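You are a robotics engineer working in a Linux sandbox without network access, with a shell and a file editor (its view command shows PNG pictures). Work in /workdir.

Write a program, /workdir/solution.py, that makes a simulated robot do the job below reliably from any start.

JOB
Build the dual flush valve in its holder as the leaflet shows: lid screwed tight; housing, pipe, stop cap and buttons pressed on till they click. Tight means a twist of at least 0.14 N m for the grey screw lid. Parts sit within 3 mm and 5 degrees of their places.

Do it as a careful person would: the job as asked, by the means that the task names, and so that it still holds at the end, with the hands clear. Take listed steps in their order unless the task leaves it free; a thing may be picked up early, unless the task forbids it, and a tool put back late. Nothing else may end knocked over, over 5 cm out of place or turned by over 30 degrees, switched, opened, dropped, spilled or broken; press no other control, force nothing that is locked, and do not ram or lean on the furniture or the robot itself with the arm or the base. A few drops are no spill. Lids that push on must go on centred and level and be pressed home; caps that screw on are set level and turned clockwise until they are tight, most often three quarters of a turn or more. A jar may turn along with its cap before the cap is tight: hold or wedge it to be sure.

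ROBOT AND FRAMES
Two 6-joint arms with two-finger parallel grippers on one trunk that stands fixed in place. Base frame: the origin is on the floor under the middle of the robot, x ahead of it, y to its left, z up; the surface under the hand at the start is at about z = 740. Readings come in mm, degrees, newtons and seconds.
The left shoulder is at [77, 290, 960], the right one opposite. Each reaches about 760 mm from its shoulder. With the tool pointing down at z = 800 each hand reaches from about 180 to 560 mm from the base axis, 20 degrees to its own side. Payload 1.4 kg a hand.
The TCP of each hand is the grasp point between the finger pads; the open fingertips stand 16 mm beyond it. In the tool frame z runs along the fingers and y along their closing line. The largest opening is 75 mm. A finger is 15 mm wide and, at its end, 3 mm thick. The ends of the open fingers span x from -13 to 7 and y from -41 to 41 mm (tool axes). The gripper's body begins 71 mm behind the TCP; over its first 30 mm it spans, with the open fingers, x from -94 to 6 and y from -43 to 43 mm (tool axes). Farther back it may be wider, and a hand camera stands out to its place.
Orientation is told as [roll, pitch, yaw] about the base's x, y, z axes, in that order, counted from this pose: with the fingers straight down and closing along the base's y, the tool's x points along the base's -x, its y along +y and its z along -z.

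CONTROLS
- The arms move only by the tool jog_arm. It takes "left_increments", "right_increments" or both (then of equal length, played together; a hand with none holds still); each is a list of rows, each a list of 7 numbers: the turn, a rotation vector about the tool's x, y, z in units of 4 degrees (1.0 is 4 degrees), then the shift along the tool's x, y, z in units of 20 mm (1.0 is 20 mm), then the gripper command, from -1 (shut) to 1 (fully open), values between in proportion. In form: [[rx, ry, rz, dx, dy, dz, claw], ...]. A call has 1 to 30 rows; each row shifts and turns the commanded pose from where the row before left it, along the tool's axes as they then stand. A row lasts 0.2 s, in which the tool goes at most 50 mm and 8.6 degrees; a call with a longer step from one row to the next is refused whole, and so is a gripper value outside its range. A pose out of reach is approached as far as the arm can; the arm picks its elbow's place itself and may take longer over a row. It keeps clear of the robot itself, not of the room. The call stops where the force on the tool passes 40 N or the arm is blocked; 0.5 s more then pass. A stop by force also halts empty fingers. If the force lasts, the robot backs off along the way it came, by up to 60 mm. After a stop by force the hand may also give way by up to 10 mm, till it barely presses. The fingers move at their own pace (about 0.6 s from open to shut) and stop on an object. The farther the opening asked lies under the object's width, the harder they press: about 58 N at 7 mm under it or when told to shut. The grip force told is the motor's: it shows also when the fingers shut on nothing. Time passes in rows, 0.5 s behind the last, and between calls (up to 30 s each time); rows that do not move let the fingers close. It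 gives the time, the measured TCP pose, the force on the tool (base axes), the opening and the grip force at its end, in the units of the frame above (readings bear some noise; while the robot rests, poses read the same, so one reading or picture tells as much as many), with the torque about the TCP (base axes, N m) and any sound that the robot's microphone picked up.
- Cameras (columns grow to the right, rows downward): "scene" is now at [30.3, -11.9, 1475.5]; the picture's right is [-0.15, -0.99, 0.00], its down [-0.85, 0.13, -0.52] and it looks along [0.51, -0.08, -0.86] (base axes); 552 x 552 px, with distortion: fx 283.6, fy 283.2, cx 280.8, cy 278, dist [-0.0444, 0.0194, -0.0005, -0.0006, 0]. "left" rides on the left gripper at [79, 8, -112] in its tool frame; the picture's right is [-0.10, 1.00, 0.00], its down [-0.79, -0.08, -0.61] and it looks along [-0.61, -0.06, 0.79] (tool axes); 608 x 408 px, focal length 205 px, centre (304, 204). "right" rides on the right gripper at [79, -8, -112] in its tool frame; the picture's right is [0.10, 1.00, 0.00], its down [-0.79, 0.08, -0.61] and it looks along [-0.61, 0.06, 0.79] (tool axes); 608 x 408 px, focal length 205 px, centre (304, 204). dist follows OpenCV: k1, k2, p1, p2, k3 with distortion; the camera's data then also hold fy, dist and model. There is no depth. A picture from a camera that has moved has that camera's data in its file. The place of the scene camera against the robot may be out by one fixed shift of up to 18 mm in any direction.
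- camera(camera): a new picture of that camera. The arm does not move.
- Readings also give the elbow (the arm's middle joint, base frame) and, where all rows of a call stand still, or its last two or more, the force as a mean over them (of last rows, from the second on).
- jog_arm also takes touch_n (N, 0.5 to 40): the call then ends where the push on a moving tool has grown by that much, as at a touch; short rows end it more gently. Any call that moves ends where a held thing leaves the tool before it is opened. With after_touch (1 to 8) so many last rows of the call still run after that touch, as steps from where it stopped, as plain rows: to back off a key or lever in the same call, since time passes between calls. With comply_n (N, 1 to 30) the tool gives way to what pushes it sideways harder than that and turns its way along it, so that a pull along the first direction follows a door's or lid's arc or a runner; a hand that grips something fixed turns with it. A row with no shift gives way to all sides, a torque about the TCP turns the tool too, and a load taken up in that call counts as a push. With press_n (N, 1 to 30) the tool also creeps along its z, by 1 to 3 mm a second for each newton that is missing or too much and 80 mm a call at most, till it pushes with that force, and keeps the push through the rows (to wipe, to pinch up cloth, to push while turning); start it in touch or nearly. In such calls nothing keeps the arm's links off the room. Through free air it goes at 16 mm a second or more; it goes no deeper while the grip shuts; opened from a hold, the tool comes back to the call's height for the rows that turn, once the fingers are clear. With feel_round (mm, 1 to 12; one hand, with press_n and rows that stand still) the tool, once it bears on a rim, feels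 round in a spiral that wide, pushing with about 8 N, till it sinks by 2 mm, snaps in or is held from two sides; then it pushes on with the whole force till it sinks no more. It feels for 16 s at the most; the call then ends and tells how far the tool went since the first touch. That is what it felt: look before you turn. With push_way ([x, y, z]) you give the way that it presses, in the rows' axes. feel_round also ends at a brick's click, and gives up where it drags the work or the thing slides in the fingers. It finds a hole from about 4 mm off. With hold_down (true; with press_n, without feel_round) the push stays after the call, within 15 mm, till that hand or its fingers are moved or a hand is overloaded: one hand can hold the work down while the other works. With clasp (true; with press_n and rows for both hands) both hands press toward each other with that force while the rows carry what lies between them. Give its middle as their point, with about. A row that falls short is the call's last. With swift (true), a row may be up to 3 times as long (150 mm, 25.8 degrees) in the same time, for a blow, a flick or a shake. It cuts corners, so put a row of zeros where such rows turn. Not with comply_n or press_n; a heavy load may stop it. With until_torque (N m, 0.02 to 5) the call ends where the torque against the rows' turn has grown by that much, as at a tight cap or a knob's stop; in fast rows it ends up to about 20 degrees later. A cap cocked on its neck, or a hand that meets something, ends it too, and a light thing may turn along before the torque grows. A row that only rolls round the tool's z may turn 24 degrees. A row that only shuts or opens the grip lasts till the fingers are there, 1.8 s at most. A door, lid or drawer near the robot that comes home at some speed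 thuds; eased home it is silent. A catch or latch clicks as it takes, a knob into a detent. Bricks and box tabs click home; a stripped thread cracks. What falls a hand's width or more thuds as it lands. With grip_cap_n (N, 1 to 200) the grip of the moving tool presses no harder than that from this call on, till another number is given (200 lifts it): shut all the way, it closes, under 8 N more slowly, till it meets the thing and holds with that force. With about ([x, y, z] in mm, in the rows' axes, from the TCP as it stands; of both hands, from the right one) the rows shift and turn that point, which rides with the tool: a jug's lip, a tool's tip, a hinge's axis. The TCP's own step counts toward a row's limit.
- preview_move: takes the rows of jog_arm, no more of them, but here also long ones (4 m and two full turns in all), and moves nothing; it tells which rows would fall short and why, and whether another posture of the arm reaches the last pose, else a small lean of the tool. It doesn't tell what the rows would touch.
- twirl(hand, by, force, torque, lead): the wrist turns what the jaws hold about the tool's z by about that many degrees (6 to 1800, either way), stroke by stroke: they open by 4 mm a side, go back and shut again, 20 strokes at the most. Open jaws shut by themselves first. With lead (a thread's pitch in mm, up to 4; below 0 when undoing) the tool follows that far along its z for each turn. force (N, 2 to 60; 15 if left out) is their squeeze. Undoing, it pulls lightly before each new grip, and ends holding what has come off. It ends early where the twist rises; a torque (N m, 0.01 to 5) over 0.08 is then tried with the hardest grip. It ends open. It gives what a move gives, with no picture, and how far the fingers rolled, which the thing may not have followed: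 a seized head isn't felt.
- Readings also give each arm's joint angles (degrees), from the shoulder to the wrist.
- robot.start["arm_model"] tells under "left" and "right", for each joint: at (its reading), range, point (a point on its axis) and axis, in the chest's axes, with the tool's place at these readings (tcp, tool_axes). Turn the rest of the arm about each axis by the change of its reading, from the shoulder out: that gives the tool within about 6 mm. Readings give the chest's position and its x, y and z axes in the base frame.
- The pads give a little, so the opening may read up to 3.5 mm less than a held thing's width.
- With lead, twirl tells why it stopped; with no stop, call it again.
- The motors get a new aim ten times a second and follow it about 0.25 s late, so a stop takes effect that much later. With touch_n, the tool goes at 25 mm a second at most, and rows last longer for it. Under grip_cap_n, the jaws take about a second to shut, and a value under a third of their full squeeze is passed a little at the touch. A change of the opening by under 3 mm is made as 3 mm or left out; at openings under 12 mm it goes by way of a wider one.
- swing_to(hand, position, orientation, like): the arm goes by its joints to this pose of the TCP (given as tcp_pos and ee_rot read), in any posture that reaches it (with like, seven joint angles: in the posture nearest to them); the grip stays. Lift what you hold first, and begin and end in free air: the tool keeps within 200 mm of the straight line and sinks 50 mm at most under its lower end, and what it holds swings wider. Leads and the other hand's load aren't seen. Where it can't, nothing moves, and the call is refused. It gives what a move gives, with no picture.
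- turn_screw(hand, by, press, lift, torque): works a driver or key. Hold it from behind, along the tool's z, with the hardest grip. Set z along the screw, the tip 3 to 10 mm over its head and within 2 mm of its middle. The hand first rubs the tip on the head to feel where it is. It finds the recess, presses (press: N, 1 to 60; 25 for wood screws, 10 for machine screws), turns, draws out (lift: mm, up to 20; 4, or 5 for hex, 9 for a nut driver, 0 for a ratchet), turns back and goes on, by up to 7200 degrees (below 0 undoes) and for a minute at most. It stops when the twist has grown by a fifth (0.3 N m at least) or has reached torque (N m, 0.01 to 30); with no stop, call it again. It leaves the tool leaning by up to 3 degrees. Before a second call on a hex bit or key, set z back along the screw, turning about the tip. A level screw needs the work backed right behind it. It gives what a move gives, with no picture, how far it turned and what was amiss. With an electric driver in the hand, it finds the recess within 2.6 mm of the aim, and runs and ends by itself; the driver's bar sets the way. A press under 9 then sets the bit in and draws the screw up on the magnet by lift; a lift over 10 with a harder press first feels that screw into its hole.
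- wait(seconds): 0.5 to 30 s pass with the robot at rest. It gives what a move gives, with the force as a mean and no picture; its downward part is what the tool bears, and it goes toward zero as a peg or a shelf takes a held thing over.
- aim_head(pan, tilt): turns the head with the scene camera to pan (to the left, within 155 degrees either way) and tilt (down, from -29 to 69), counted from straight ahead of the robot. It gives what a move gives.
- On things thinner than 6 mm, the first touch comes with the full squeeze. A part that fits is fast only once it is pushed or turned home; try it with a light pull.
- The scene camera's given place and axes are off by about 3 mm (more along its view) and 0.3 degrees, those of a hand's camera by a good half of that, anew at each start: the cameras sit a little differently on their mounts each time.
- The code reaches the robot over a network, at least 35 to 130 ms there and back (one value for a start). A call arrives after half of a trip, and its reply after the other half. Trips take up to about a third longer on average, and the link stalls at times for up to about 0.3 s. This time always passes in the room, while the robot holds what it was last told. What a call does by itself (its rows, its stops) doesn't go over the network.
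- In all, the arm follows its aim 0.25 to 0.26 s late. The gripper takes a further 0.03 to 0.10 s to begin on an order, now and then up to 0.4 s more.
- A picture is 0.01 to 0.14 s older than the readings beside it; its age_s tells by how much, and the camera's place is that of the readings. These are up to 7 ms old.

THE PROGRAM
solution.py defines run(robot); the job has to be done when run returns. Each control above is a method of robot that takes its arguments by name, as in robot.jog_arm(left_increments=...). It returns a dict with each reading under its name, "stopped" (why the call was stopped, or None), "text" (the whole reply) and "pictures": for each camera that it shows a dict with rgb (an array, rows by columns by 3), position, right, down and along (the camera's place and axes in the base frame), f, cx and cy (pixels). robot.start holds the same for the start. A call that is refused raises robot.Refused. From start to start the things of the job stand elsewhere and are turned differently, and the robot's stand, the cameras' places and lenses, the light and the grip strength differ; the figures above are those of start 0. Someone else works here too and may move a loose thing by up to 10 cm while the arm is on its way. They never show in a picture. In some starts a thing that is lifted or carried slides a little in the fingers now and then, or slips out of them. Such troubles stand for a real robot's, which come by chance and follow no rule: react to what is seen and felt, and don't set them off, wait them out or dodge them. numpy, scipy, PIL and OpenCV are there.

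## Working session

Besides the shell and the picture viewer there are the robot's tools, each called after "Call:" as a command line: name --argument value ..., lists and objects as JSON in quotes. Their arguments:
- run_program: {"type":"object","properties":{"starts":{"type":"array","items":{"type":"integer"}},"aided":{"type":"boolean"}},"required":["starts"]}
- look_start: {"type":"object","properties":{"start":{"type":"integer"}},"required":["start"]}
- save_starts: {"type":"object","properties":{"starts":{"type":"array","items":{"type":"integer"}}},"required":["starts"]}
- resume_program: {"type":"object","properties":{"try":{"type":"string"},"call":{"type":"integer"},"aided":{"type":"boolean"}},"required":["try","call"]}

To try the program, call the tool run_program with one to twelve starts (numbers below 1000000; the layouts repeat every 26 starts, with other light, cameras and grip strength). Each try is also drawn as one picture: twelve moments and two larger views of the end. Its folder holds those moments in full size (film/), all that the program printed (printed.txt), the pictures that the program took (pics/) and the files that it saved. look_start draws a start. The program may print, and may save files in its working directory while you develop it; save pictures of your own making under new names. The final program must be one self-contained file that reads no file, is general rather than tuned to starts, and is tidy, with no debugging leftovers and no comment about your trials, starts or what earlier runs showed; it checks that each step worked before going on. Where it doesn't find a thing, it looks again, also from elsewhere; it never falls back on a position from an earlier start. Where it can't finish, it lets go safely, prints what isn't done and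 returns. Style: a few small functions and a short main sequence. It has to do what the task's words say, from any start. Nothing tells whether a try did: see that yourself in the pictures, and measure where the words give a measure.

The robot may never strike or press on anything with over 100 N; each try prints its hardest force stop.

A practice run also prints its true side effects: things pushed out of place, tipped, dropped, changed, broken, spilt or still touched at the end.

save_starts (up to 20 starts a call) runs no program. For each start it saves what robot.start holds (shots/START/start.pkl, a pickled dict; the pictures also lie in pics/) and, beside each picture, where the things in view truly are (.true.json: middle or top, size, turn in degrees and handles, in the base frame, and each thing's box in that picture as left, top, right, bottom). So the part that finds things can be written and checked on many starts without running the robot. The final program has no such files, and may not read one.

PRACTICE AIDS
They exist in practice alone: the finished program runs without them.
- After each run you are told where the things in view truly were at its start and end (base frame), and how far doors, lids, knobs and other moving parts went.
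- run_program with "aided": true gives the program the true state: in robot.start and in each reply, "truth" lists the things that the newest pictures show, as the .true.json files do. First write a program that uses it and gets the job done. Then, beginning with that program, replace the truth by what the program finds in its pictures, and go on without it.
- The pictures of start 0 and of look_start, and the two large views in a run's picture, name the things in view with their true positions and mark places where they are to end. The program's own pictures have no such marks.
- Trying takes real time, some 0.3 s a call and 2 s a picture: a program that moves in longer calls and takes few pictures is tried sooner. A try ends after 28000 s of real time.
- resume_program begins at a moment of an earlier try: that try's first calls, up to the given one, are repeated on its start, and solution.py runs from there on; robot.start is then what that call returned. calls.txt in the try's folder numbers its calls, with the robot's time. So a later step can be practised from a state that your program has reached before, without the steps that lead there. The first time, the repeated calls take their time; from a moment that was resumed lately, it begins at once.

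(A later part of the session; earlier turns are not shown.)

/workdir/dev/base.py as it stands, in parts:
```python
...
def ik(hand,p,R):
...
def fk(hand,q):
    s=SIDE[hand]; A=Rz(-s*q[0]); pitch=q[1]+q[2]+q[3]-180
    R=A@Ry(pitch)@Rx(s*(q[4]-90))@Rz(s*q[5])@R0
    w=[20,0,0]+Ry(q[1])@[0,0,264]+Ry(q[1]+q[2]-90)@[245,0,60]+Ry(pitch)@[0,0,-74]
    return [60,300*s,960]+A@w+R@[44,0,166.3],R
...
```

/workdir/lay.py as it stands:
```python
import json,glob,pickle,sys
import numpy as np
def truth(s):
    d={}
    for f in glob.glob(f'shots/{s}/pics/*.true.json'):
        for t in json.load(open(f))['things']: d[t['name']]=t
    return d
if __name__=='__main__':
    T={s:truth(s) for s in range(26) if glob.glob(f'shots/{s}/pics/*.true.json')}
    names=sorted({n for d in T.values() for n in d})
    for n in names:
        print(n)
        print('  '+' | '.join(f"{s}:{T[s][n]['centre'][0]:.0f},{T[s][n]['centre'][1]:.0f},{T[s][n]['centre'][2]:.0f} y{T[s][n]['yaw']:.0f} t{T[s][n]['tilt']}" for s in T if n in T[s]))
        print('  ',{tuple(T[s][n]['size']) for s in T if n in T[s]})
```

View /workdir/v/a.png

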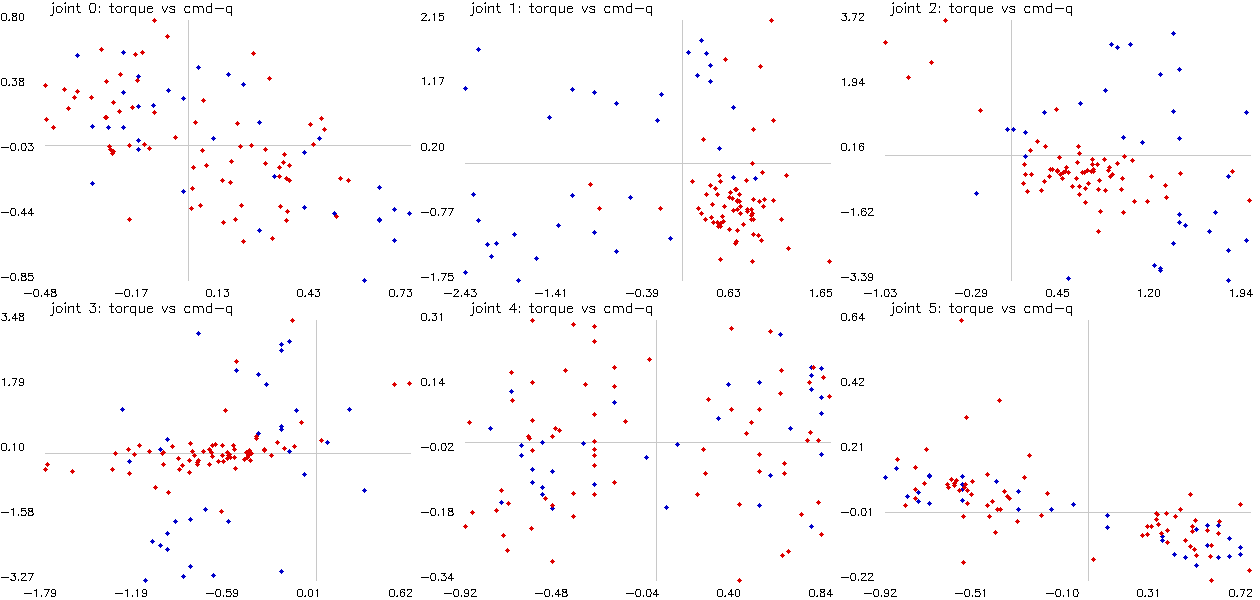

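```bash
cd /workdir
cat > dev/geo.py <<'E'
import cv2
import numpy as np
from scipy.spatial.transform import Rotation

UP = np.array([0.0, 0.0, 1.0])


def unit(v):
    return v / np.maximum(np.linalg.norm(v, axis=-1, keepdims=True), 1e-9)


def pose(turn=(0, 0, 0), shift=(0, 0, 0)):
    """4x4 pose from a rotation vector (degrees) and a shift (mm)."""
    T = np.eye(4)
    T[:3, :3] = cv2.Rodrigues(np.radians(np.asarray(turn, float)))[0]
    T[:3, 3] = shift
    return T


def at(x=0.0, y=0.0, z=0.0, yaw=0.0):
    return pose((0, 0, yaw), (x, y, z))


def inv(T):
    out = np.eye(4)
    out[:3, :3] = T[:3, :3].T
    out[:3, 3] = -T[:3, :3].T @ T[:3, 3]
    return out


def apply(T, points):
    return points @ T[:3, :3].T + T[:3, 3]


def twist(T):
    """Rotation vector (degrees) and shift (mm) of a pose."""
    return np.r_[Rotation.from_matrix(T[:3, :3]).as_rotvec(degrees=True), T[:3, 3]]


def spaced(length, step=2.5):
    n = max(2, int(length / step + 0.618))
    return (np.arange(n)[:, None] + 0.5) / n


def edge_rows(points, along, face_a, face_b, bevel):
    """Edge samples as rows of point, tangent, the two faces' normals and the edge's radius."""
    columns = np.broadcast_arrays(points, along, face_a, face_b)
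    return np.c_[np.hstack(columns), np.full(len(points), bevel)]


class Round:
    """Upright cylinder, with a bore if `hole` is given."""

    def __init__(self, radius, z0, z1, hole=0.0, x=0.0, y=0.0, bevel=0.4):
        self.radius, self.z0, self.z1, self.hole, self.bevel = radius, z0, z1, hole, bevel
        self.centre = np.array([x, y, 0.0])

    def edges(self):
        rows = []
        for radius, side, bevel in ((self.radius, 1, self.bevel), (self.hole, -1, 0.4)):
            if radius > 0:
                a = 2 * np.pi * spaced(max(2 * np.pi * radius, 35))
                out = np.c_[np.cos(a), np.sin(a), 0 * a]
                for z, up in ((self.z0, -1), (self.z1, 1)):
                    core = self.centre + out * (radius - side * bevel) + UP * (z - up * bevel)
                    rows.append(edge_rows(core, np.cross(UP, out), side * out, up * UP, bevel))
        return np.vstack(rows)

    def limbs(self, eye):
        """The two lines where the wall turns away from the eye."""
        d = eye - self.centre
        mid, half = np.arctan2(d[1], d[0]), np.arccos(min(1, self.radius / max(np.hypot(*d[:2]), 1e-6)))
        height = self.z1 - self.z0 - 2 * self.bevel
        z = self.z0 + self.bevel + height * spaced(height)
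        rows = []
        for a in (mid - half, mid + half):
            out = np.array([np.cos(a), np.sin(a), 0])
            rows.append(edge_rows(self.centre + out * self.radius + UP * z, UP, out + unit(d), out - unit(d), 0))
        return np.vstack(rows) if height > 3 and half > 0 else np.zeros((0, 13))

    def hides(self, p, d, slack):
        """Which segments from p to p + d pass through the solid, shrunk by slack."""
        p = p - self.centre
        lo, hi = slab(p[:, 2], d[:, 2], self.z0 + slack, self.z1 - slack)
        a, b = (d[:, :2] ** 2).sum(1) + 1e-9, (p[:, :2] * d[:, :2]).sum(1)
        gap = (p[:, :2] ** 2).sum(1) - b * b / a
        half = np.sqrt(np.maximum((self.radius - slack) ** 2 - gap, 0) / a)
        lo, hi = np.maximum(lo, -b / a - half), np.minimum(hi, -b / a + half)
        if not self.hole:
            return lo < hi
        half = np.sqrt(np.maximum((self.hole + slack) ** 2 - gap, 0) / a)
        return (lo < hi) & ((lo < -b / a - half) | (hi > -b / a + half))

    def distance(self, p):
        r = np.hypot(p[..., 0] - self.centre[0], p[..., 1] - self.centre[1])
        side = np.maximum(r - self.radius, self.hole - r if self.hole else -1e3)
        return corner_distance(side, np.maximum(self.z0 - p[..., 2], p[..., 2] - self.z1))


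class Prism:
    """Upright prism over a convex outline, listed anticlockwise."""

    def __init__(self, outline, z0, z1, bevel=0.4):
        self.corners = np.c_[np.array(outline, float), np.zeros(len(outline))]
        self.sides = np.roll(self.corners, -1, 0) - self.corners
        self.normals = unit(np.cross(self.sides, UP))
        self.offsets = (self.normals * self.corners).sum(1)
        self.z0, self.z1, self.bevel = z0, z1, bevel

    def edges(self):
        rows, b = [], self.bevel
        for corner, side, out, before in zip(self.corners, self.sides, self.normals, np.roll(self.normals, 1, 0)):
            line = corner + side * spaced(np.linalg.norm(side)) - b * out
            rows += [edge_rows(line + UP * (z - up * b), unit(side), out, up * UP, b)
                     for z, up in ((self.z0, -1), (self.z1, 1))]
            if out @ before < 0.8:
                z = self.z0 + (self.z1 - self.z0) * spaced(self.z1 - self.z0)
                rows.append(edge_rows(corner - b * (out + before) / (1 + out @ before) + UP * z, UP, out, before, b))
        return np.vstack(rows)

    def limbs(self, eye):
        return np.zeros((0, 13))

    def hides(self, p, d, slack):
        lo, hi = slab(p[:, 2], d[:, 2], self.z0 + slack, self.z1 - slack)
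        rate = d @ self.normals.T + 1e-12
        cut = (self.offsets - slack - p @ self.normals.T) / rate
        return np.maximum(lo, np.where(rate < 0, cut, 0).max(1)) < np.minimum(hi, np.where(rate > 0, cut, 1).min(1))

    def distance(self, p):
        side = (p @ self.normals.T - self.offsets).max(-1)
        return corner_distance(side, np.maximum(self.z0 - p[..., 2], p[..., 2] - self.z1))


def slab(z, dz, z0, z1):
    a, b = (z0 - z) / (dz + 1e-12), (z1 - z) / (dz + 1e-12)
    return np.maximum(np.minimum(a, b), 0), np.minimum(np.maximum(a, b), 1)


def corner_distance(a, b):
    return np.hypot(np.maximum(a, 0), np.maximum(b, 0)) + np.minimum(np.maximum(a, b), 0)


def box(x0, x1, y0, y1, z0, z1, bevel=0.4):
    return Prism([(x0, y0), (x1, y0), (x1, y1), (x0, y1)], z0, z1, bevel)


class Shape:
    def __init__(self, *solids):
        self.solids = solids
        self.rows = np.vstack([s.edges() for s in solids])
        self.middle = (self.rows[:, :3].min(0) + self.rows[:, :3].max(0)) / 2
        self.reach = np.linalg.norm(self.rows[:, :3] - self.middle, axis=1).max() + 1

    def hides(self, p, eye, slack=0.3):
        d = eye - p
        t = np.clip(((self.middle - p) * d).sum(1) / (d * d).sum(1), 0, 1)
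        near = np.flatnonzero(np.linalg.norm(p + t[:, None] * d - self.middle, axis=1) < self.reach - min(slack, 0))
        hidden = np.zeros(len(p), bool)
        for solid in self.solids if len(near) else ():
            hidden[near] |= solid.hides(p[near], d[near], slack)
        return hidden

    def outline(self, eye, keep=None):
        """Edge points seen from the eye, their outward normals across the line of sight, and which are silhouettes."""
        rows = np.vstack([self.rows] + [s.limbs(eye) for s in self.solids])
        p, along, a, b, bevel = rows[:, :3], rows[:, 3:6], rows[:, 6:9], rows[:, 9:12], rows[:, 12:]
        sight = unit(eye - p)
        facing = ((a * sight).sum(1) > 0).astype(int) + ((b * sight).sum(1) > 0)
        across = np.cross(along, sight)
        normal = unit(across) * np.sign((across * (a + b)).sum(1, keepdims=True) + 1e-9)
        p = p + bevel * np.where(facing[:, None] == 1, normal, unit(a + b))
        if keep is None:
            keep = (facing > 0) & (np.linalg.norm(across, axis=1) > 0.25)
            keep[keep] = ~self.hides((p + 0.6 * bevel * unit(a + b))[keep], eye)
        return p[keep], normal[keep], facing[keep] == 1, keep

    def distance(self, p):
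        return np.min([s.distance(p) for s in self.solids], axis=0)
E
cat > dev/dims.py <<'E'
from dev.geo import *
def dee(R,x0,n=14):
    a=np.arccos(x0/R); t=np.linspace(-a,a,n); return np.c_[R*np.cos(t),R*np.sin(t)]
D0={
'holder':dict(x0=-75,x1=75,w=45,t=6,R=28,r=19.5,h=24,p0=-55,p1=-41,pw=7,ph=24,f0=33,f1=57,fi=15.5,fo=23,fh=36,bh=24,sx0=-64,sx1=64,sy=34,sr=4,sh=7),
'seat':dict(rs=18.5,z1=14,rf=30,z2=18,rd=26,z3=26,rb=10,z4=30,rp=4,z5=72,xr=-48,xa=-56,wa=7,za0=14,za1=20,rsl=5,zs=55,rr=3,xs=45,ro=14.5,ri=11,zs0=14,zs1=36,wb=8,zb1=20,H=116),
'washer':dict(R=21.5,r=11,H=4),
'tube':dict(R=20.5,z1=3,r=9,rc=14,zc0=20,zc1=23,H=96),
'blue':dict(R=21.5,r=10.5,H=30,b=2.5),
'ring':dict(R=16.5,r=10.5,H=9),
'green':dict(R=14.5,r=3.7,H=28,b=2.5),
'cap':dict(R=8,H=14,b=2),
'pipe':dict(R=10.5,r=8.5,H=120),
'housing':dict(R=28.5,r=26.5,z1=16,z2=44,z3=98,rn=25.5,rni=23.5,H=114,s0=82,s1=88,bw=5),
'lid':dict(R=29,z1=15,Rr=27.5,rr=25,z2=18,xa=-9,xb=15,sw=3,sl=7,H=23),
'large':dict(R=24,x0=-3,z0=9,H=16,xd=9,rd=4.2),
'small':dict(R=24,x0=6,z0=9,H=16,xd=15,rd=2.2),
}
def build(n,d):
    g=type('d',(),d)
    if n=='holder': return Shape(box(g.x0,g.x1,-g.w,g.w,0,g.t,1),Round(g.R,g.t,g.h,g.r,bevel=.8),box(g.p0,g.p1,-g.pw,g.pw,g.t,g.ph,.8),box(g.f0,g.f1,-g.fo,-g.fi,g.t,g.fh,1),box(g.f0,g.f1,g.fi,g.fo,g.t,g.fh,1),box(g.f0,g.f1,-g.fi,g.fi,g.t,g.bh,.8),*[Round(g.sr,g.t,g.sh,x=x,y=y) for x in(g.sx0,g.sx1) for y in(-g.sy,g.sy)])
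    if n=='seat': return Shape(Round(g.rs,0,g.z1),Round(g.rf,g.z1,g.z2),Round(g.rd,g.z2,g.z3,bevel=1),Round(g.rb,g.z3,g.z4,bevel=1),Round(g.rp,g.z4,g.z5,bevel=1.5),box(g.xa,-28,-g.wa,g.wa,g.za0,g.za1),Round(g.rsl,g.za1,g.zs,x=g.xr),Round(g.rr,g.zs,g.H,x=g.xr,bevel=1.5),Round(g.ro,g.zs0,g.zs1,g.ri,x=g.xs),box(28,g.xs-g.ri,-g.wb,g.wb,g.za0,g.zb1))
    if n=='tube': return Shape(Round(g.R,0,g.z1),Round(g.r,g.z1,g.H,bevel=2),Round(g.rc,g.zc0,g.zc1))
    if n in('washer','ring','pipe'): return Shape(Round(g.R,0,g.H,g.r,bevel=.7))
    if n in('blue','green'): return Shape(Round(g.R,0,g.H,g.r,bevel=g.b))
    if n=='cap': return Shape(Round(g.R,0,g.H,bevel=g.b))
    if n=='housing':
        bars=[Prism(apply(at(yaw=a),np.array([(g.r-.4,-g.bw,0),(g.R-.4,-g.bw,0),(g.R-.4,g.bw,0),(g.r-.4,g.bw,0)]))[:,:2],g.z1,g.z2,.1) for a in(45,135,225,315)]
        return Shape(Round(g.R,0,g.z1,g.r),Round(g.R,g.z2,g.s0,g.r,bevel=.01),Round(g.R,g.s1,g.z3,g.r,bevel=.01),Round(g.R-.01,g.s0,g.s1,g.r,bevel=0),Round(g.rn,g.z3,g.H,g.rni),*bars)
    if n=='lid': return Shape(Round(g.R,0,g.z1),Round(g.Rr,g.z1,g.z2,g.rr),*[box(x-g.sw,x+g.sw,-g.sl,g.sl,g.z1,g.H) for x in(g.xa,g.xb)])
    if n in('large','small'): return Shape(Prism(dee(g.R,g.x0),g.z0,g.H),Round(g.rd,g.H-.5,g.H+.05,x=g.xd,bevel=0))
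KEY={'valve seat':'seat','red seal washer':'washer','grey lift tube':'tube','blue float':'blue','steel ring weight':'ring','green float':'green','white valve housing':'housing','black overflow pipe':'pipe','yellow stop cap':'cap','grey screw lid':'lid','large flush button':'large','small flush button':'small'}
E
cat > dev/ba.py <<'E'
import pickle,sys,os
from dev.geo import *
from dev.dims import *
np.set_printoptions(suppress=True,precision=2,linewidth=200)
GRIP=np.zeros((408,608),np.uint8)
cv2.fillPoly(GRIP,[np.array([[258,160],[232,168],[130,255],[120,408],[490,408],[480,255],[376,168],[348,160],[344,252],[262,252]])],1)
class V:
    def __init__(s,p,tag='',r=None,h=None):
        s.rgb=p['rgb']; s.f=p['f']; s.c=np.array([p['cx'],p['cy']])-.5; s.tag=tag; s.r=r; s.h=h
        s.T0=np.eye(4); s.T0[:3,:3]=Rotation.from_matrix(np.c_[p['right'],p['down'],p['along']]).as_matrix(); s.T0[:3,3]=p['position']; s.T=s.T0.copy()
    def prep(s):
        im=cv2.GaussianBlur(s.rgb.astype(np.float32),(0,0),.6)
        s.gx=cv2.Scharr(im,-1,1,0)/32; s.gy=cv2.Scharr(im,-1,0,1)/32
    def free(s): s.gx=s.gy=None
    def field(s,blur):
        xx,yy,xy=(s.gx**2).sum(2),(s.gy**2).sum(2),(s.gx*s.gy).sum(2)
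        return cv2.GaussianBlur(np.dstack([xx-yy,2*xy])/(xx+yy+150)[...,None],(0,0),blur)
    def px(s,X,T=None):
        x=apply(inv(s.T if T is None else T),X); return x[:,:2]/np.maximum(x[:,2:],1)*s.f+s.c
def samp(im,uv):
    return cv2.remap(im,uv[...,0].astype(np.float32),uv[...,1].astype(np.float32),cv2.INTER_LINEAR)
def contour(v,name,S,P,m=4):
    T=P[name]; eye=v.T[:3,3]
    p,n,sil,keep=S[name].outline(apply(inv(T),eye))
    X=apply(T,p); N=n@T[:3,:3].T; uv=v.px(X)
    ok=(uv>m).all(1)&(uv<[608-m,408-m]).all(1)&(apply(inv(v.T),X)[:,2]>30)
    ok[ok]=GRIP[uv[ok,1].astype(int),uv[ok,0].astype(int)]==0
    for o in P:
        if o!=name and ok.any(): ok[ok]=~S[o].hides(apply(inv(P[o]),X[ok]),apply(inv(P[o]),eye),-1)
    keep[np.flatnonzero(keep)[~ok]]=False
    X,N,uv,sil=X[ok],N[ok],uv[ok],sil[ok]
    nc=N@v.T[:3,:3]; k=np.linalg.norm(nc[:,:2],axis=1,keepdims=True); z=apply(inv(v.T),X)[:,2:]
    return dict(X=X,uv=uv,n=nc[:,:2]/k,g=N*v.f/z/k,sil=sil,keep=keep)
def peaks(v,c,R):
    s=np.arange(-R,R+.1,.5); uv=c['uv'][:,None]+s[None,:,None]*c['n'][:,None]
    gx,gy=samp(v.gx,uv),samp(v.gy,uv); nx,ny=c['n'][:,0,None,None],c['n'][:,1,None,None]
    a=np.linalg.norm(gx*nx+gy*ny,axis=2); b=np.linalg.norm(gx*ny-gy*nx,axis=2)
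    a=cv2.GaussianBlur(a,(3,1),0)
    l,m,r=a[:,:-2],a[:,1:-1],a[:,2:]
    ok=(m>l)&(m>=r)&(m>2*b[:,1:-1])
    return s[1:-1]+.25*(l-r)/np.minimum(l+r-2*m,-1e-6)*ok, ok*m*m/(m*m+100)
def assign(off,w,pred,sig):
    e=w*np.exp(-.5*((off-pred[:,None])/sig)**2); t=e.sum(1)
    return (e*off).sum(1)/(t+1e-9), t/(t+.3)
def overlay(v,S,P,c,size,n=400,names=None,dots=True):
    d=np.array(c,float)-v.T[:3,3]; Dd=np.linalg.norm(d); z=d/Dd
    x=unit(np.cross(z,UP)); y=np.cross(z,x); f=n*Dd/size
    K=np.array([[v.f,0,v.c[0]],[0,v.f,v.c[1]],[0,0,1]])
    H=K@v.T[:3,:3].T@np.c_[x,y,z]@np.linalg.inv([[f,0,n/2],[0,f,n/2],[0,0,1]])
    im=cv2.warpPerspective(v.rgb[...,::-1],H,(n,n),flags=cv2.INTER_CUBIC|cv2.WARP_INVERSE_MAP)
    im=(255*(im/255.)**.75).astype(np.uint8)
    for name in names or P:
        k=contour(v,name,S,P)
        if len(k['uv']) and dots:
            for u,s in zip(cv2.perspectiveTransform(k['uv'][None],np.linalg.inv(H))[0],k['sil']): cv2.circle(im,tuple(int(a) for a in np.clip(u*16,-1e6,1e6)),14,(0,255,0) if s else (255,0,255),-1,cv2.LINE_AA,4)
    return im
def true_poses(truth,S):
    P={}
    for t in truth:
        if t['name'] not in KEY: continue
        n=KEY[t['name']]; R=at(yaw=t['yaw'])
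        if t['tilt']>45: R=R@pose((0,t['tilt'],0))
        P[n]=at(*t['centre'])@R@at(*-S[n].middle)
        if t['tilt']<45: P[n][2,3]=t['foot_top_z'][0]
    return P
def load(run):
    L=pickle.load(open(run+'/log.pkl','rb')); out=[]
    for t,r in L:
        if t=='jog': continue
        for h,p in r['pictures'].items():
            if h!='scene': out.append(V(p,t,{k:x for k,x in r.items() if k!='pictures'},h))
    return out,L[0][1]
def coarse(v,S,P,names,span=6,step=1.):
    C=[contour(v,n,S,P,-20) if 0 else contour(v,n,S,P) for n in names]; X=np.vstack([c['X'][c['sil']] for c in C]); n=np.vstack([c['n'][c['sil']] for c in C])
    if len(X)<10: return 0
    k=max(1,len(X)//400); X,n=X[::k],n[::k]
    d=np.c_[n[:,0]**2-n[:,1]**2,2*n[:,0]*n[:,1]]; F=v.field(2.5*step)
    g=np.arange(-span,span+.01,step); W=np.array(np.meshgrid(g,g,g)).reshape(3,-1).T
    x=np.einsum('kij,ni->knj',Rotation.from_rotvec(W,degrees=True).as_matrix(),apply(inv(v.T),X))
    sc=(samp(F,x[...,:2]/x[...,2:]*v.f+v.c)*d).sum((1,2))
    v.T=v.T@pose(W[sc.argmax()]); return sc.max()/len(X)
def fitcam(v,S,P,names,sigs=((6,4),(4,2),(3,1),(2,.7)),prior=(4,4,4,8,8,8)):
    Tp=v.T.copy()
    for R,sig in sigs:
        C=[c for c in (contour(v,n,S,P) for n in names) if len(c['X'])]
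        if not C: return 0,None
        c={k:np.concatenate([a[k] for a in C]) for k in C[0]}
        off,w=peaks(v,c,R); w*=np.where(c['sil'],1,.5)[:,None]
        g=c['g']@v.T[:3,:3]; J=-np.c_[np.radians(np.cross(apply(inv(v.T),c['X']),g)),g]
        e=twist(inv(Tp)@v.T); Wp=np.diag(1/np.array(prior)**2); d=np.zeros(6)
        for i in range(6):
            y,ww=assign(off,w,J@d,sig); A=J.T@(J*ww[:,None])/sig**2/4
            d=np.linalg.solve(A+Wp,J.T@(ww*y)/sig**2/4-Wp@e)
        v.T=v.T@pose(d[:3],d[3:])
    return ww.mean(),A
E
python3 - <<'E'
import sys; sys.path.insert(0,'/workdir')
from dev.ba import *
Vs,st=load('runs/006_start0')
S={n:build(n,d) for n,d in D0.items()}
P=true_poses(st['truth'],S)
names=['washer','blue','ring','green','cap','pipe','tube','lid']
for v in Vs[:72]:
    v.prep(); sc=coarse(v,S,P,names); q,A=fitcam(v,S,P,names); v.q=q; v.free()
    print(v.h[0],v.tag[:8],round(sc,2),round(q,2),twist(inv(v.T0)@v.T).round(1),end=' | ')
pickle.dump([v.T for v in Vs],open('dev/cams.pkl','wb'))
E
```

```text
r start 0.3 0.54 [ 3.8 -1.5  0.7 -5.8 13.3 -0.1] | l start 0.28 0.54 [-1.2 -1.   0.2  0.5 -3.6 -0.2] | r red seal 0.33 0.47 [ 2.5  2.1  3.6 -6.2 -0.8 -1.7] | r red seal 0.28 0.5 [ 2.2 -2.7 -0.3  4.3  7.1 -0.3] | r red seal 0.29 0.52 [ 3.5 -0.3  1.6 -6.8  0.1 -0.6] | r red seal 0.23 0.42 [ 2.1  0.9  4.  -3.2 -0.7 -3.5] | r red seal 0.26 0.44 [ 2.8 -1.4 -0.8 -3.9  3.2  4.7] | r grey lif 0.26 0.43 [ 3.   0.9  0.8 -4.3 -1.9  0.6] | r grey lif 0.28 0.46 [ 1.8  0.5  4.3 -0.6 -0.9 -0.9] | r grey lif 0.32 0.5 [ 3.1 -0.8 -0.8 -4.6  3.4  3.9] | r blue flo 0.29 0.45 [ 3.1 -1.5  1.4 -3.3  5.7 -2. ] | r blue flo 0.23 0.43 [ 1.4  1.1  3.3 -4.1 -5.2 -7. ] | r blue flo 0.3 0.54 [ 2.2 -2.9 -0.4  5.2  6.9  0.7] | r blue flo 0.3 0.49 [ 3.4 -0.4  1.7 -6.4  0.2 -0.7] | r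 blue flo 0.24 0.45 [ 1.9  0.5  3.8 -2.3 -0.8 -3.7] | r blue flo 0.25 0.52 [ 2.7 -1.4 -1.  -3.5  3.6  5.1] | r steel ri 0.35 0.61 [ 2.8  0.1  2.4  3.4  7.4 -1.4] | r steel ri 0.34 0.54 [ 2.2 -1.3  4.6  0.6  4.   5.5] | r steel ri 0.34 0.52 [ 7.3  3.  -3.1  0.3 11.   1. ] | r steel ri 0.23 0.36 [ 3.9  0.3  2.3 -2.   3.9 -0.6] | r steel ri 0.21 0.44 [1.2 0.7 4.2 1.5 1.2 5.2] | r steel ri 0.25 0.48 [ 3.9 -0.9  1.7  2.8  3.4  1.8] | r green fl 0.31 0.52 [ 3.4 -0.3  1.8 -8.2  7.  -3.4] | r green fl 0.26 0.47 [ 1.5  1.   3.4 -4.2 -7.3 -8. ] | r green fl 0.28 0.45 [ 3.1 -2.9 -0.6  4.7 11.4  1.4] | r green fl 0.26 0.53 [ 3.6 -0.5  1.6 -8.   0.2 -1.5] | r green fl 0.26 0.5 [ 1.5  0.3  3.9 -2.2 -2.9 -6. ] | r green fl 0.25 0.43 [ 2.7 -2.2 -1.8 -2.   4.1  5. ] | r black ov 0.31 0.58 [ 1.1  1.5  3.  -4.3  0.6 -2. ] | r black ov 0.15 0.27 [ 2.  -2.7 -0.3  3.2  1.2  2.1] | r black ov 0.26 0.51 [ 3.3 -0.3  1.8 -1.7 -0.1  1.1] | r black ov 0.27 0.53 [ 1.4  0.6  4.2 -1.   0.6  1.6] | r black ov 0.19 0.4 [ 2.9  0.  -0.9  0.1  3.5  2.5] | r yellow s 0.26 0.48 [ 2.1  0.1  2.4 -5.8  3.4 -1.8] | r yellow s 0.27 0.51 [ 1.1  1.5  3.1 -6.9 -3.1 -5.6] | r yellow s 0.25 0.42 [ 2.  -2.1  0.3  6.5  3.6 -0.2] | r yellow s 0.26 0.46 [ 3.4 -0.2  1.8 -4.1  1.4  1.1] | r yellow s 0.27 0.55 [ 1.7  0.6  3.9 -2.5  0.7 -1. ] | r yellow s 0.27 0.47 [ 2.1 -1.7 -0.9  0.5  2.1  4.2] | r grey scr 0.32 0.47 [ 3.8 -0.9  1.7 -9.8  3.9 -3.6] | r grey scr 0.35 0.47 [ 5.9  2.5 -2.   0.5  2.7 -6.1] | r grey scr 0.35 0.54 [ 2.8 -2.9 -0.6  0.1 11.   1.8] | r grey scr 0.25 0.43 [ 3.8 -0.9  1.2 -8.9 -1.9 -3.9] | r grey scr 0.28 0.47 [  3.2   1.1   5.   -5.1   0.2 -10.3] | r grey scr 0.28 0.49 [ 3.1 -2.2 -1.9 -6.6  2.6  7.1] | r peg boar 0.26 0.47 [ 1.8  1.4  3.2 -3.7 -0.5 -3.2] | r peg boar 0.31 0.57 [ 2.1 -2.7 -0.2  5.3  5.9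 -0.4] | r peg boar 0.29 0.47 [ 3.2 -0.5  1.7 -3.4 -0.3 -0. ] | r peg boar 0.29 0.53 [ 1.   0.7  4.4 -1.8  0.3  1.2] | r peg boar 0.31 0.5 [ 2.6 -1.7 -0.9 -0.7  3.   4.7] | r holder 0.34 0.47 [ 1.7  2.5  3.6 -6.8 -8.7 -6. ] | r holder 0.36 0.5 [ 1.5 -3.3 -0.8  1.4  4.5  2.5] | r holder 0.22 0.31 [ 3.  -4.   2.7 -9.3 -2.7  3.7] | r holder 0.44 0.46 [ 3.   2.2  2.6 -4.4 -0.2 -3.9] | r holder 0.27 0.56 [ 2.9 -1.3 -0.7 -8.2  4.3  3.9] | l valve se 0 0 [0. 0. 0. 0. 0. 0.] | l valve se 0.29 0.51 [-1.1 -0.9  0.7 -0.3 -1.3 -2.7] | l valve se 0 0 [0. 0. 0. 0. 0. 0.] | l valve se 0.22 0.47 [-0.6  0.1  1.9 -2.  -0.6 -2. ] | l white va 0.25 0.48 [-1.4 -0.9  0.6  0.7 -3.8  0.6] | l white va 0 0 [0. 0. 0. 0. 0. 0.] | l white va 0 0 [0. 0. 0. 0. 0. 0.] | l white va 0.25 0.54 [-1.5 -0.8  0.7 -0.3 -0.9 -3.2] | l white va 0 0 [0. 0. 0. 0. 0. 0.] | l white va 0.12 0.43 [-1.5  0.2  3.2 -0.  -3.5  1. ] | l large fl 0.28 0.51 [-0.6 -0.7  0.5 -0.2 -2.5  0.5] | l large fl 0.28 0.46 [ 0.1 -1.4  0.5  2.4  1.7 -3.3] | l large fl 0.23 0.45 [-0.7  0.6  1.  -1.7 -1.8  1.2] | l large fl 0.26 0.48 [-1.  -0.6  0.9 -2.  -1.4 -2.3] | l large fl 0.28 0.45 [-0.4 -0.8 -0.2  1.7 -1.2 -3.2] | l large fl 0.22 0.5 [-0.4  0.2  1.8 -2.   1.  -1. ] | l small fl 0 0 [0. 0. 0. 0. 0. 0.] | 
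```

```bash
cd /workdir; cat > dev/kfit.py <<'E'
import sys; sys.path.insert(0,'/workdir')
from dev.ba import *
from dev import base as B
from scipy.optimize import least_squares
def FK(h,q):
    p,R=B.fk(h,q); T=np.eye(4); T[:3,:3]=R; T[:3,3]=p; return T
def prepkin(Vs):
    for v in Vs:
        q=np.delete(v.r[v.h+'_joint angles'],2); v.qj=q
        v.M=inv(FK(v.h,q))@v.T0
    for h in B.SIDE:
        Ms=[v.M for v in Vs if v.h==h]; M=Ms[0]@pose(*np.mean([twist(inv(Ms[0])@m) for m in Ms],0).reshape(2,3))
        for v in Vs:
            if v.h==h:
                v.M=M; H=v.T0@inv(M); v.qj=B.ik(h,H[:3,3],H[:3,:3])
def arms(q):
    a2=np.radians(q[1]); a3=np.radians(q[1]+q[2]-90-13.76); pit=np.radians(q[1]+q[2]+q[3]-180)
    w=-np.sin(pit)*.12
    t3=.252*np.cos(a3)*1.0+w; t2=.264*np.sin(a2)*1.7+t3
    return np.array([0,t2,t3,w,0,0])
def model(v,x):
    return FK(v.h,v.qj+x[:6]+np.r_[0,x[6:9],0,0]*arms(v.qj))@v.M@pose(x[9:12],x[12:15])
def kfit(Vs,W=np.array([.3,.3,.3,1.5,1.5,1.5])):
    pr=np.r_[[3]*6,[3]*3,[.2]*3,[2]*3]
    return least_squares(lambda x:np.r_[np.concatenate([twist(inv(model(v,x))@v.T)/W for v in Vs]),x/pr],np.zeros(15),loss='cauchy').x
if __name__=='__main__':
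    Vs,st=load('runs/006_start0'); prepkin(Vs)
    for v,T in zip(Vs,pickle.load(open('dev/cams.pkl','rb'))): v.T=T
    S={n:build(n,d) for n,d in D0.items()}; P=true_poses(st['truth'],S)
    for h in B.SIDE:
        G=[v for v in Vs if v.h==h and not np.allclose(v.T,v.T0)]; x=kfit(G); print(h,x)
        print(np.median(np.abs([twist(inv(model(v,x))@v.T) for v in G]),0))
        for v in Vs:
            if v.h==h: v.T=model(v,x)
    pickle.dump([v.T for v in Vs],open('dev/cams2.pkl','wb'))
    P['holder']=at(440,-60,740,-88); P['seat']=at(490,115,740,176)@at(*-S['seat'].middle*[1,1,0])
    rows=[]
    for tag,n,size in (('holder','holder',180),('valve seat','seat',150),('white valve housing','housing',140)):
        G=[v for v in Vs if v.tag==tag]; G=[G[0],G[2],G[-1],G[-2]]
        rows.append(np.hstack([overlay(v,S,P,apply(P[n],S[n].middle),size,420,[n]) for v in G]))
    cv2.imwrite('v/a.png',np.vstack(rows))
E
python3 dev/kfit.py
```

```text
left [-0.   -2.34  1.6  -1.69 -0.46 -0.71  2.3   0.15  0.47  0.2   0.1   0.33 -1.19 -0.72 -0.42]
[0.13 0.18 0.15 0.43 0.73 0.77]
right [-0.69  3.01 -2.83  4.09 -0.39  0.93 -1.75 -0.21 -1.96  0.09  0.33  0.16 -3.2   1.78 -0.02]
[0.33 0.28 0.3  2.17 1.65 1.63]
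```

View /workdir/v/a.png

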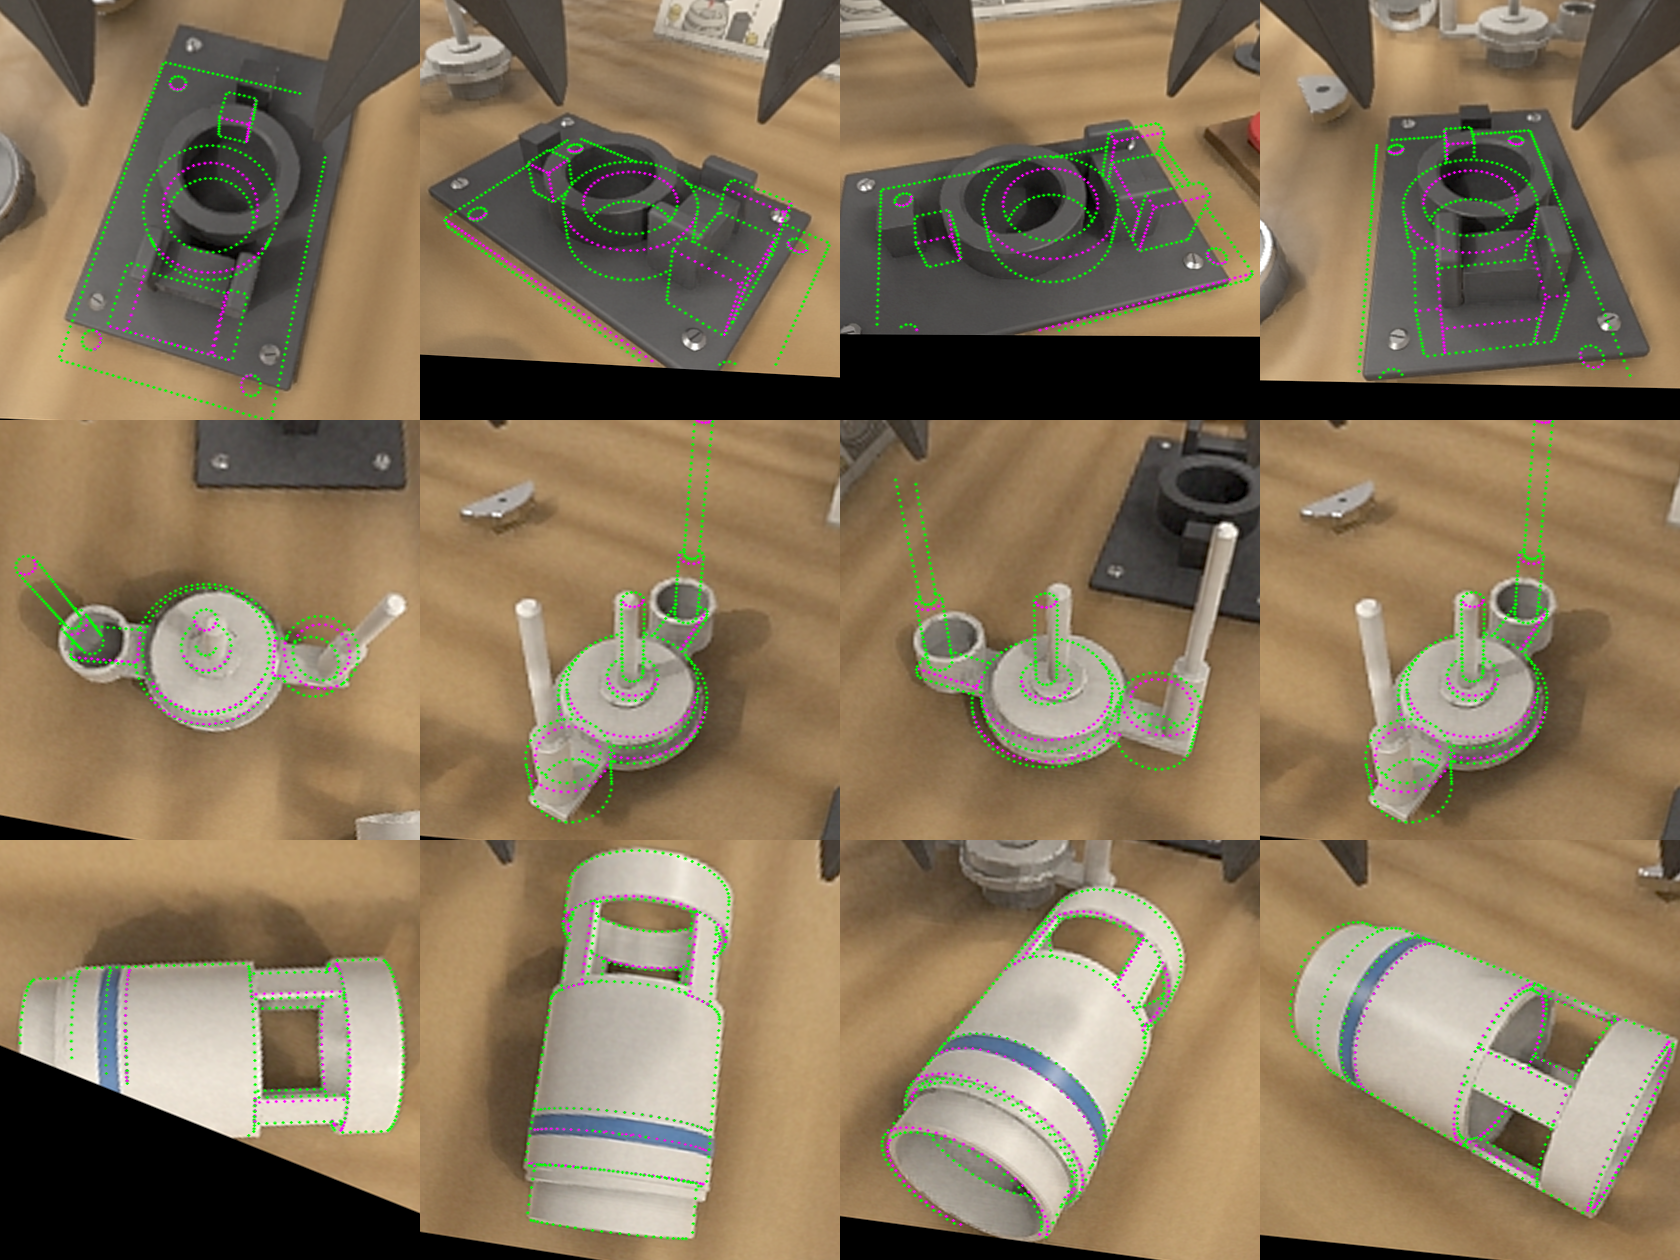

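```bash
cd /workdir; cat > dev/bundle.py <<'E'
import sys; sys.path.insert(0,'/workdir')
from dev.kfit import *
def bundle(Vs,D,P,Pp,Ps,sched,dsig=1.5,fixed=(),camsig=(1,1,1,4,4,4),Dp=None):
    names=list(D); Dp=Dp or {n:dict(d) for n,d in D.items()}
    keys=[(n,k) for n in names for k in D[n] if (n,k) not in fixed]
    nv=len(Vs); io={n:6*nv+6*i for i,n in enumerate(P)}; ik={k:6*nv+6*len(P)+i for i,k in enumerate(keys)}; N=6*nv+6*len(P)+len(keys)
    Tp=[v.T.copy() for v in Vs]
    for R,sig,free in sched:
        S={n:build(n,D[n]) for n in names}
        Sd={k:build(k[0],{**D[k[0]],k[1]:D[k[0]][k[1]]+1e-3}) for k in keys} if free else {}
        blocks=[]
        for i,v in enumerate(Vs):
            v.prep()
            for n in P:
                if np.linalg.norm(P[n][:3,3]-v.T[:3,3])>420: continue
                c=contour(v,n,S,P)
                if len(c['X'])<8: continue
                off,w=peaks(v,c,R); w*=np.where(c['sil'],1,.5)[:,None]
                g=c['g']@v.T[:3,:3]; Jc=-np.c_[np.radians(np.cross(apply(inv(v.T),c['X']),g)),g]
                g=c['g']@P[n][:3,:3]; p=apply(inv(P[n]),c['X']); Jo=np.c_[np.radians(np.cross(p,g)),g]
                eye=apply(inv(P[n]),v.T[:3,3]); kk=[k for k in Sd if k[0]==n]; Jd=[]
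                for k in kk:
                    try: Jd.append(np.clip(((Sd[k].outline(eye,c['keep'])[0]-p)*g).sum(1)/1e-3,-6,6))
                    except IndexError: Jd.append(np.zeros(len(p)))
                blocks.append((np.r_[6*i+np.arange(6),io[n]+np.arange(6),[ik[k] for k in kk]].astype(int),np.column_stack([Jc,Jo]+Jd),off.astype(np.float32),w.astype(np.float32),n,c['sil']))
            v.free()
        W=np.zeros(N); e=np.zeros(N)
        for i,v in enumerate(Vs): W[6*i:6*i+6]=1/np.square(camsig); e[6*i:6*i+6]=twist(inv(Tp[i])@v.T)
        for n in P: W[io[n]:io[n]+6]=1/np.square(Ps[n]); e[io[n]:io[n]+6]=twist(inv(Pp[n])@P[n])
        for k in keys: W[ik[k]]=1/dsig**2; e[ik[k]]=(D[k[0]][k[1]]-Dp[k[0]][k[1]])*free
        d=np.zeros(N)
        for it in range(6):
            A=np.diag(W); b=-W*e; st={}
            for idx,J,off,w,n,sil in blocks:
                y,ww=assign(off,w,J@d[idx],sig); st.setdefault(n,[]).append(np.c_[y-J@d[idx],ww,sil]); ww=ww/max(sig,.7)**2/4
                A[np.ix_(idx,idx)]+=J.T@(J*ww[:,None]); b[idx]+=J.T@(ww*y)
            d=np.linalg.solve(A,b)
        for i,v in enumerate(Vs): v.T=v.T@pose(d[6*i:6*i+3],d[6*i+3:6*i+6])
        for n in P: P[n]=P[n]@pose(d[io[n]:io[n]+3],d[io[n]+3:io[n]+6])
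        for k in keys: D[k[0]][k[1]]+=d[ik[k]]
    sd=np.sqrt(np.diag(np.linalg.inv(A)))
    for n in st:
        a=np.vstack(st[n]); a=a[a[:,2]>0]
        print(n,'w%.2f rms%.2f'%(a[:,1].mean(),np.sqrt((a[:,0]**2*a[:,1]).sum()/a[:,1].sum())),twist(inv(Pp[n])@P[n]).round(1),' '.join(f'{k}={x:.1f}'+('?' if (n,k) in ik and sd[ik[n,k]]>.3 else '') for k,x in D[n].items()))
def sheet(Vs,S,P,items,out,n=400,dots=True,k=4):
    rows=[]
    for tag,name,size in items:
        G=[v for v in Vs if v.tag==tag]; G=[G[int(i)] for i in np.linspace(0,len(G)-1,k).round()]
        rows.append(np.hstack([overlay(v,S,P,apply(P[name],S[name].middle),size,n,[name],dots) for v in G]))
    cv2.imwrite(out,np.vstack(rows))
if __name__=='__main__':
    Vs,st=load('runs/006_start0'); prepkin(Vs)
    for v,T in zip(Vs,pickle.load(open('dev/cams2.pkl','rb'))): v.T=T
    D={n:dict(d) for n,d in D0.items()}; D['housing'].update(s0=84.5,s1=90.5); S={n:build(n,d) for n,d in D.items()}
    for t in st['truth']:
        if t['name']=='large flush button': t['yaw']+=180
    P=true_poses(st['truth'],S); P['holder']=at(448,-41,740,-88)
    Ps={n:[.05,.05,.5,.4,.4,.05] for n in P}; Ps['holder']=[.05,.05,5,10,10,.05]; Ps['housing']=[.5,.5,5,.3,.4,.4]; Ps['washer'][5]=.3;Ps['pipe'][5]=.3
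    for n in('seat','large','small'): Ps[n]=[.05,.05,.5,2,1,.05]
    Pp={n:T.copy() for n,T in P.items()}
    G=Vs[:78:1]
    bundle(G,D,P,Pp,Ps,[(8,4,0),(6,2.5,0),(5,2,1),(4,1.5,1),(3,1,1),(2.5,.7,1),(2,.6,1)])
    pickle.dump((D,P,Pp,Ps,[v.T for v in Vs]),open('dev/b1.pkl','wb'))
    S={n:build(n,d) for n,d in D.items()}
    sheet(Vs,S,P,(('holder','holder',170),('valve seat','seat',140),('grey screw lid','lid',80)),'v/a.png',430)
E
time python3 dev/bundle.py
```

```text
blue w0.65 rms0.32 [-0.  -0.  -0.   0.4 -0.   0.1] R=21.8 r=10.4 H=28.7 b=1.5
green w0.63 rms0.33 [-0.   0.  -0.   0.2 -0.1  0. ] R=14.8 r=3.2 H=26.6 b=1.4
cap w0.51 rms0.34 [-0.  -0.  -0.  -0.4 -0.2 -0. ] R=7.9 H=11.6 b=-0.3?
lid w0.46 rms0.51 [-0.   0.  -0.1 -0.5  0.  -0. ] R=28.7 z1=14.7 Rr=27.4 rr=26.2 z2=17.2 xa=-8.4 xb=14.7 sw=2.9 sl=6.8 H=22.3
housing w0.55 rms0.38 [-0.2 -0.  -0.  -0.1 -0.3 -0.3] R=28.8 r=26.9 z1=16.1 z2=41.9 z3=100.0 rn=25.3 rni=22.8 H=113.8 s0=83.9 s1=89.9 bw=6.0
large w0.53 rms0.34 [ 0.  -0.  -0.4 -0.2  0.3 -0. ] R=24.1 x0=-3.2 z0=8.0 H=15.6 xd=8.9 rd=4.3
washer w0.69 rms0.27 [ 0.  -0.   0.  -0.4 -0.   2.5] R=22.0 r=11.3 H=0.7
tube w0.51 rms0.35 [ 0.   0.   0.  -0.   0.1 -0.1] R=21.2 z1=3.1 r=9.9 rc=14.5 zc0=25.3 zc1=28.0 H=95.6
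holder w0.52 rms0.31 [ 0.  -0.  -2.1  8.8 -1.4 -0. ] x0=-80.0 x1=79.9 w=50.0 t=4.8 R=30.1 r=20.3 h=24.8 p0=-54.1 p1=-39.9 pw=8.0 ph=25.2 f0=36.5 f1=56.3 fi=14.5 fo=22.5 fh=35.6 bh=25.0 sx0=-68.0 sx1=66.7 sy=36.3 sr=2.3 sh=6.1
ring w0.49 rms0.39 [-0.  -0.  -0.  -0.3 -0.1 -0. ] R=17.1 r=10.5 H=8.6
seat w0.51 rms0.34 [-0.  -0.  -0.2 -1.6  0.7  0. ] rs=20.0 z1=16.9 rf=30.0 z2=17.1 rd=26.0 z3=28.7 rb=11.3 z4=31.7 rp=4.1 z5=76.8 xr=-48.0 xa=-55.0 wa=8.0 za0=17.6 za1=21.9 rsl=6.1 zs=56.7 rr=3.0 xs=46.9 ro=14.1 ri=11.0 zs0=16.9 zs1=35.7 wb=11.0 zb1=21.8? H=115.2
pipe w0.67 rms0.29 [-0.  -0.1  0.   0.   0.1  0. ] R=10.7 r=8.7 H=119.6
small w0.53 rms0.28 [-0.   0.   0.1 -0.3 -0.1 -0. ] R=23.9? x0=6.4? z0=7.7? H=15.4? xd=14.0? rd=2.0
real	0m33.511s
user	0m31.713s
sys	0m1.867s
```

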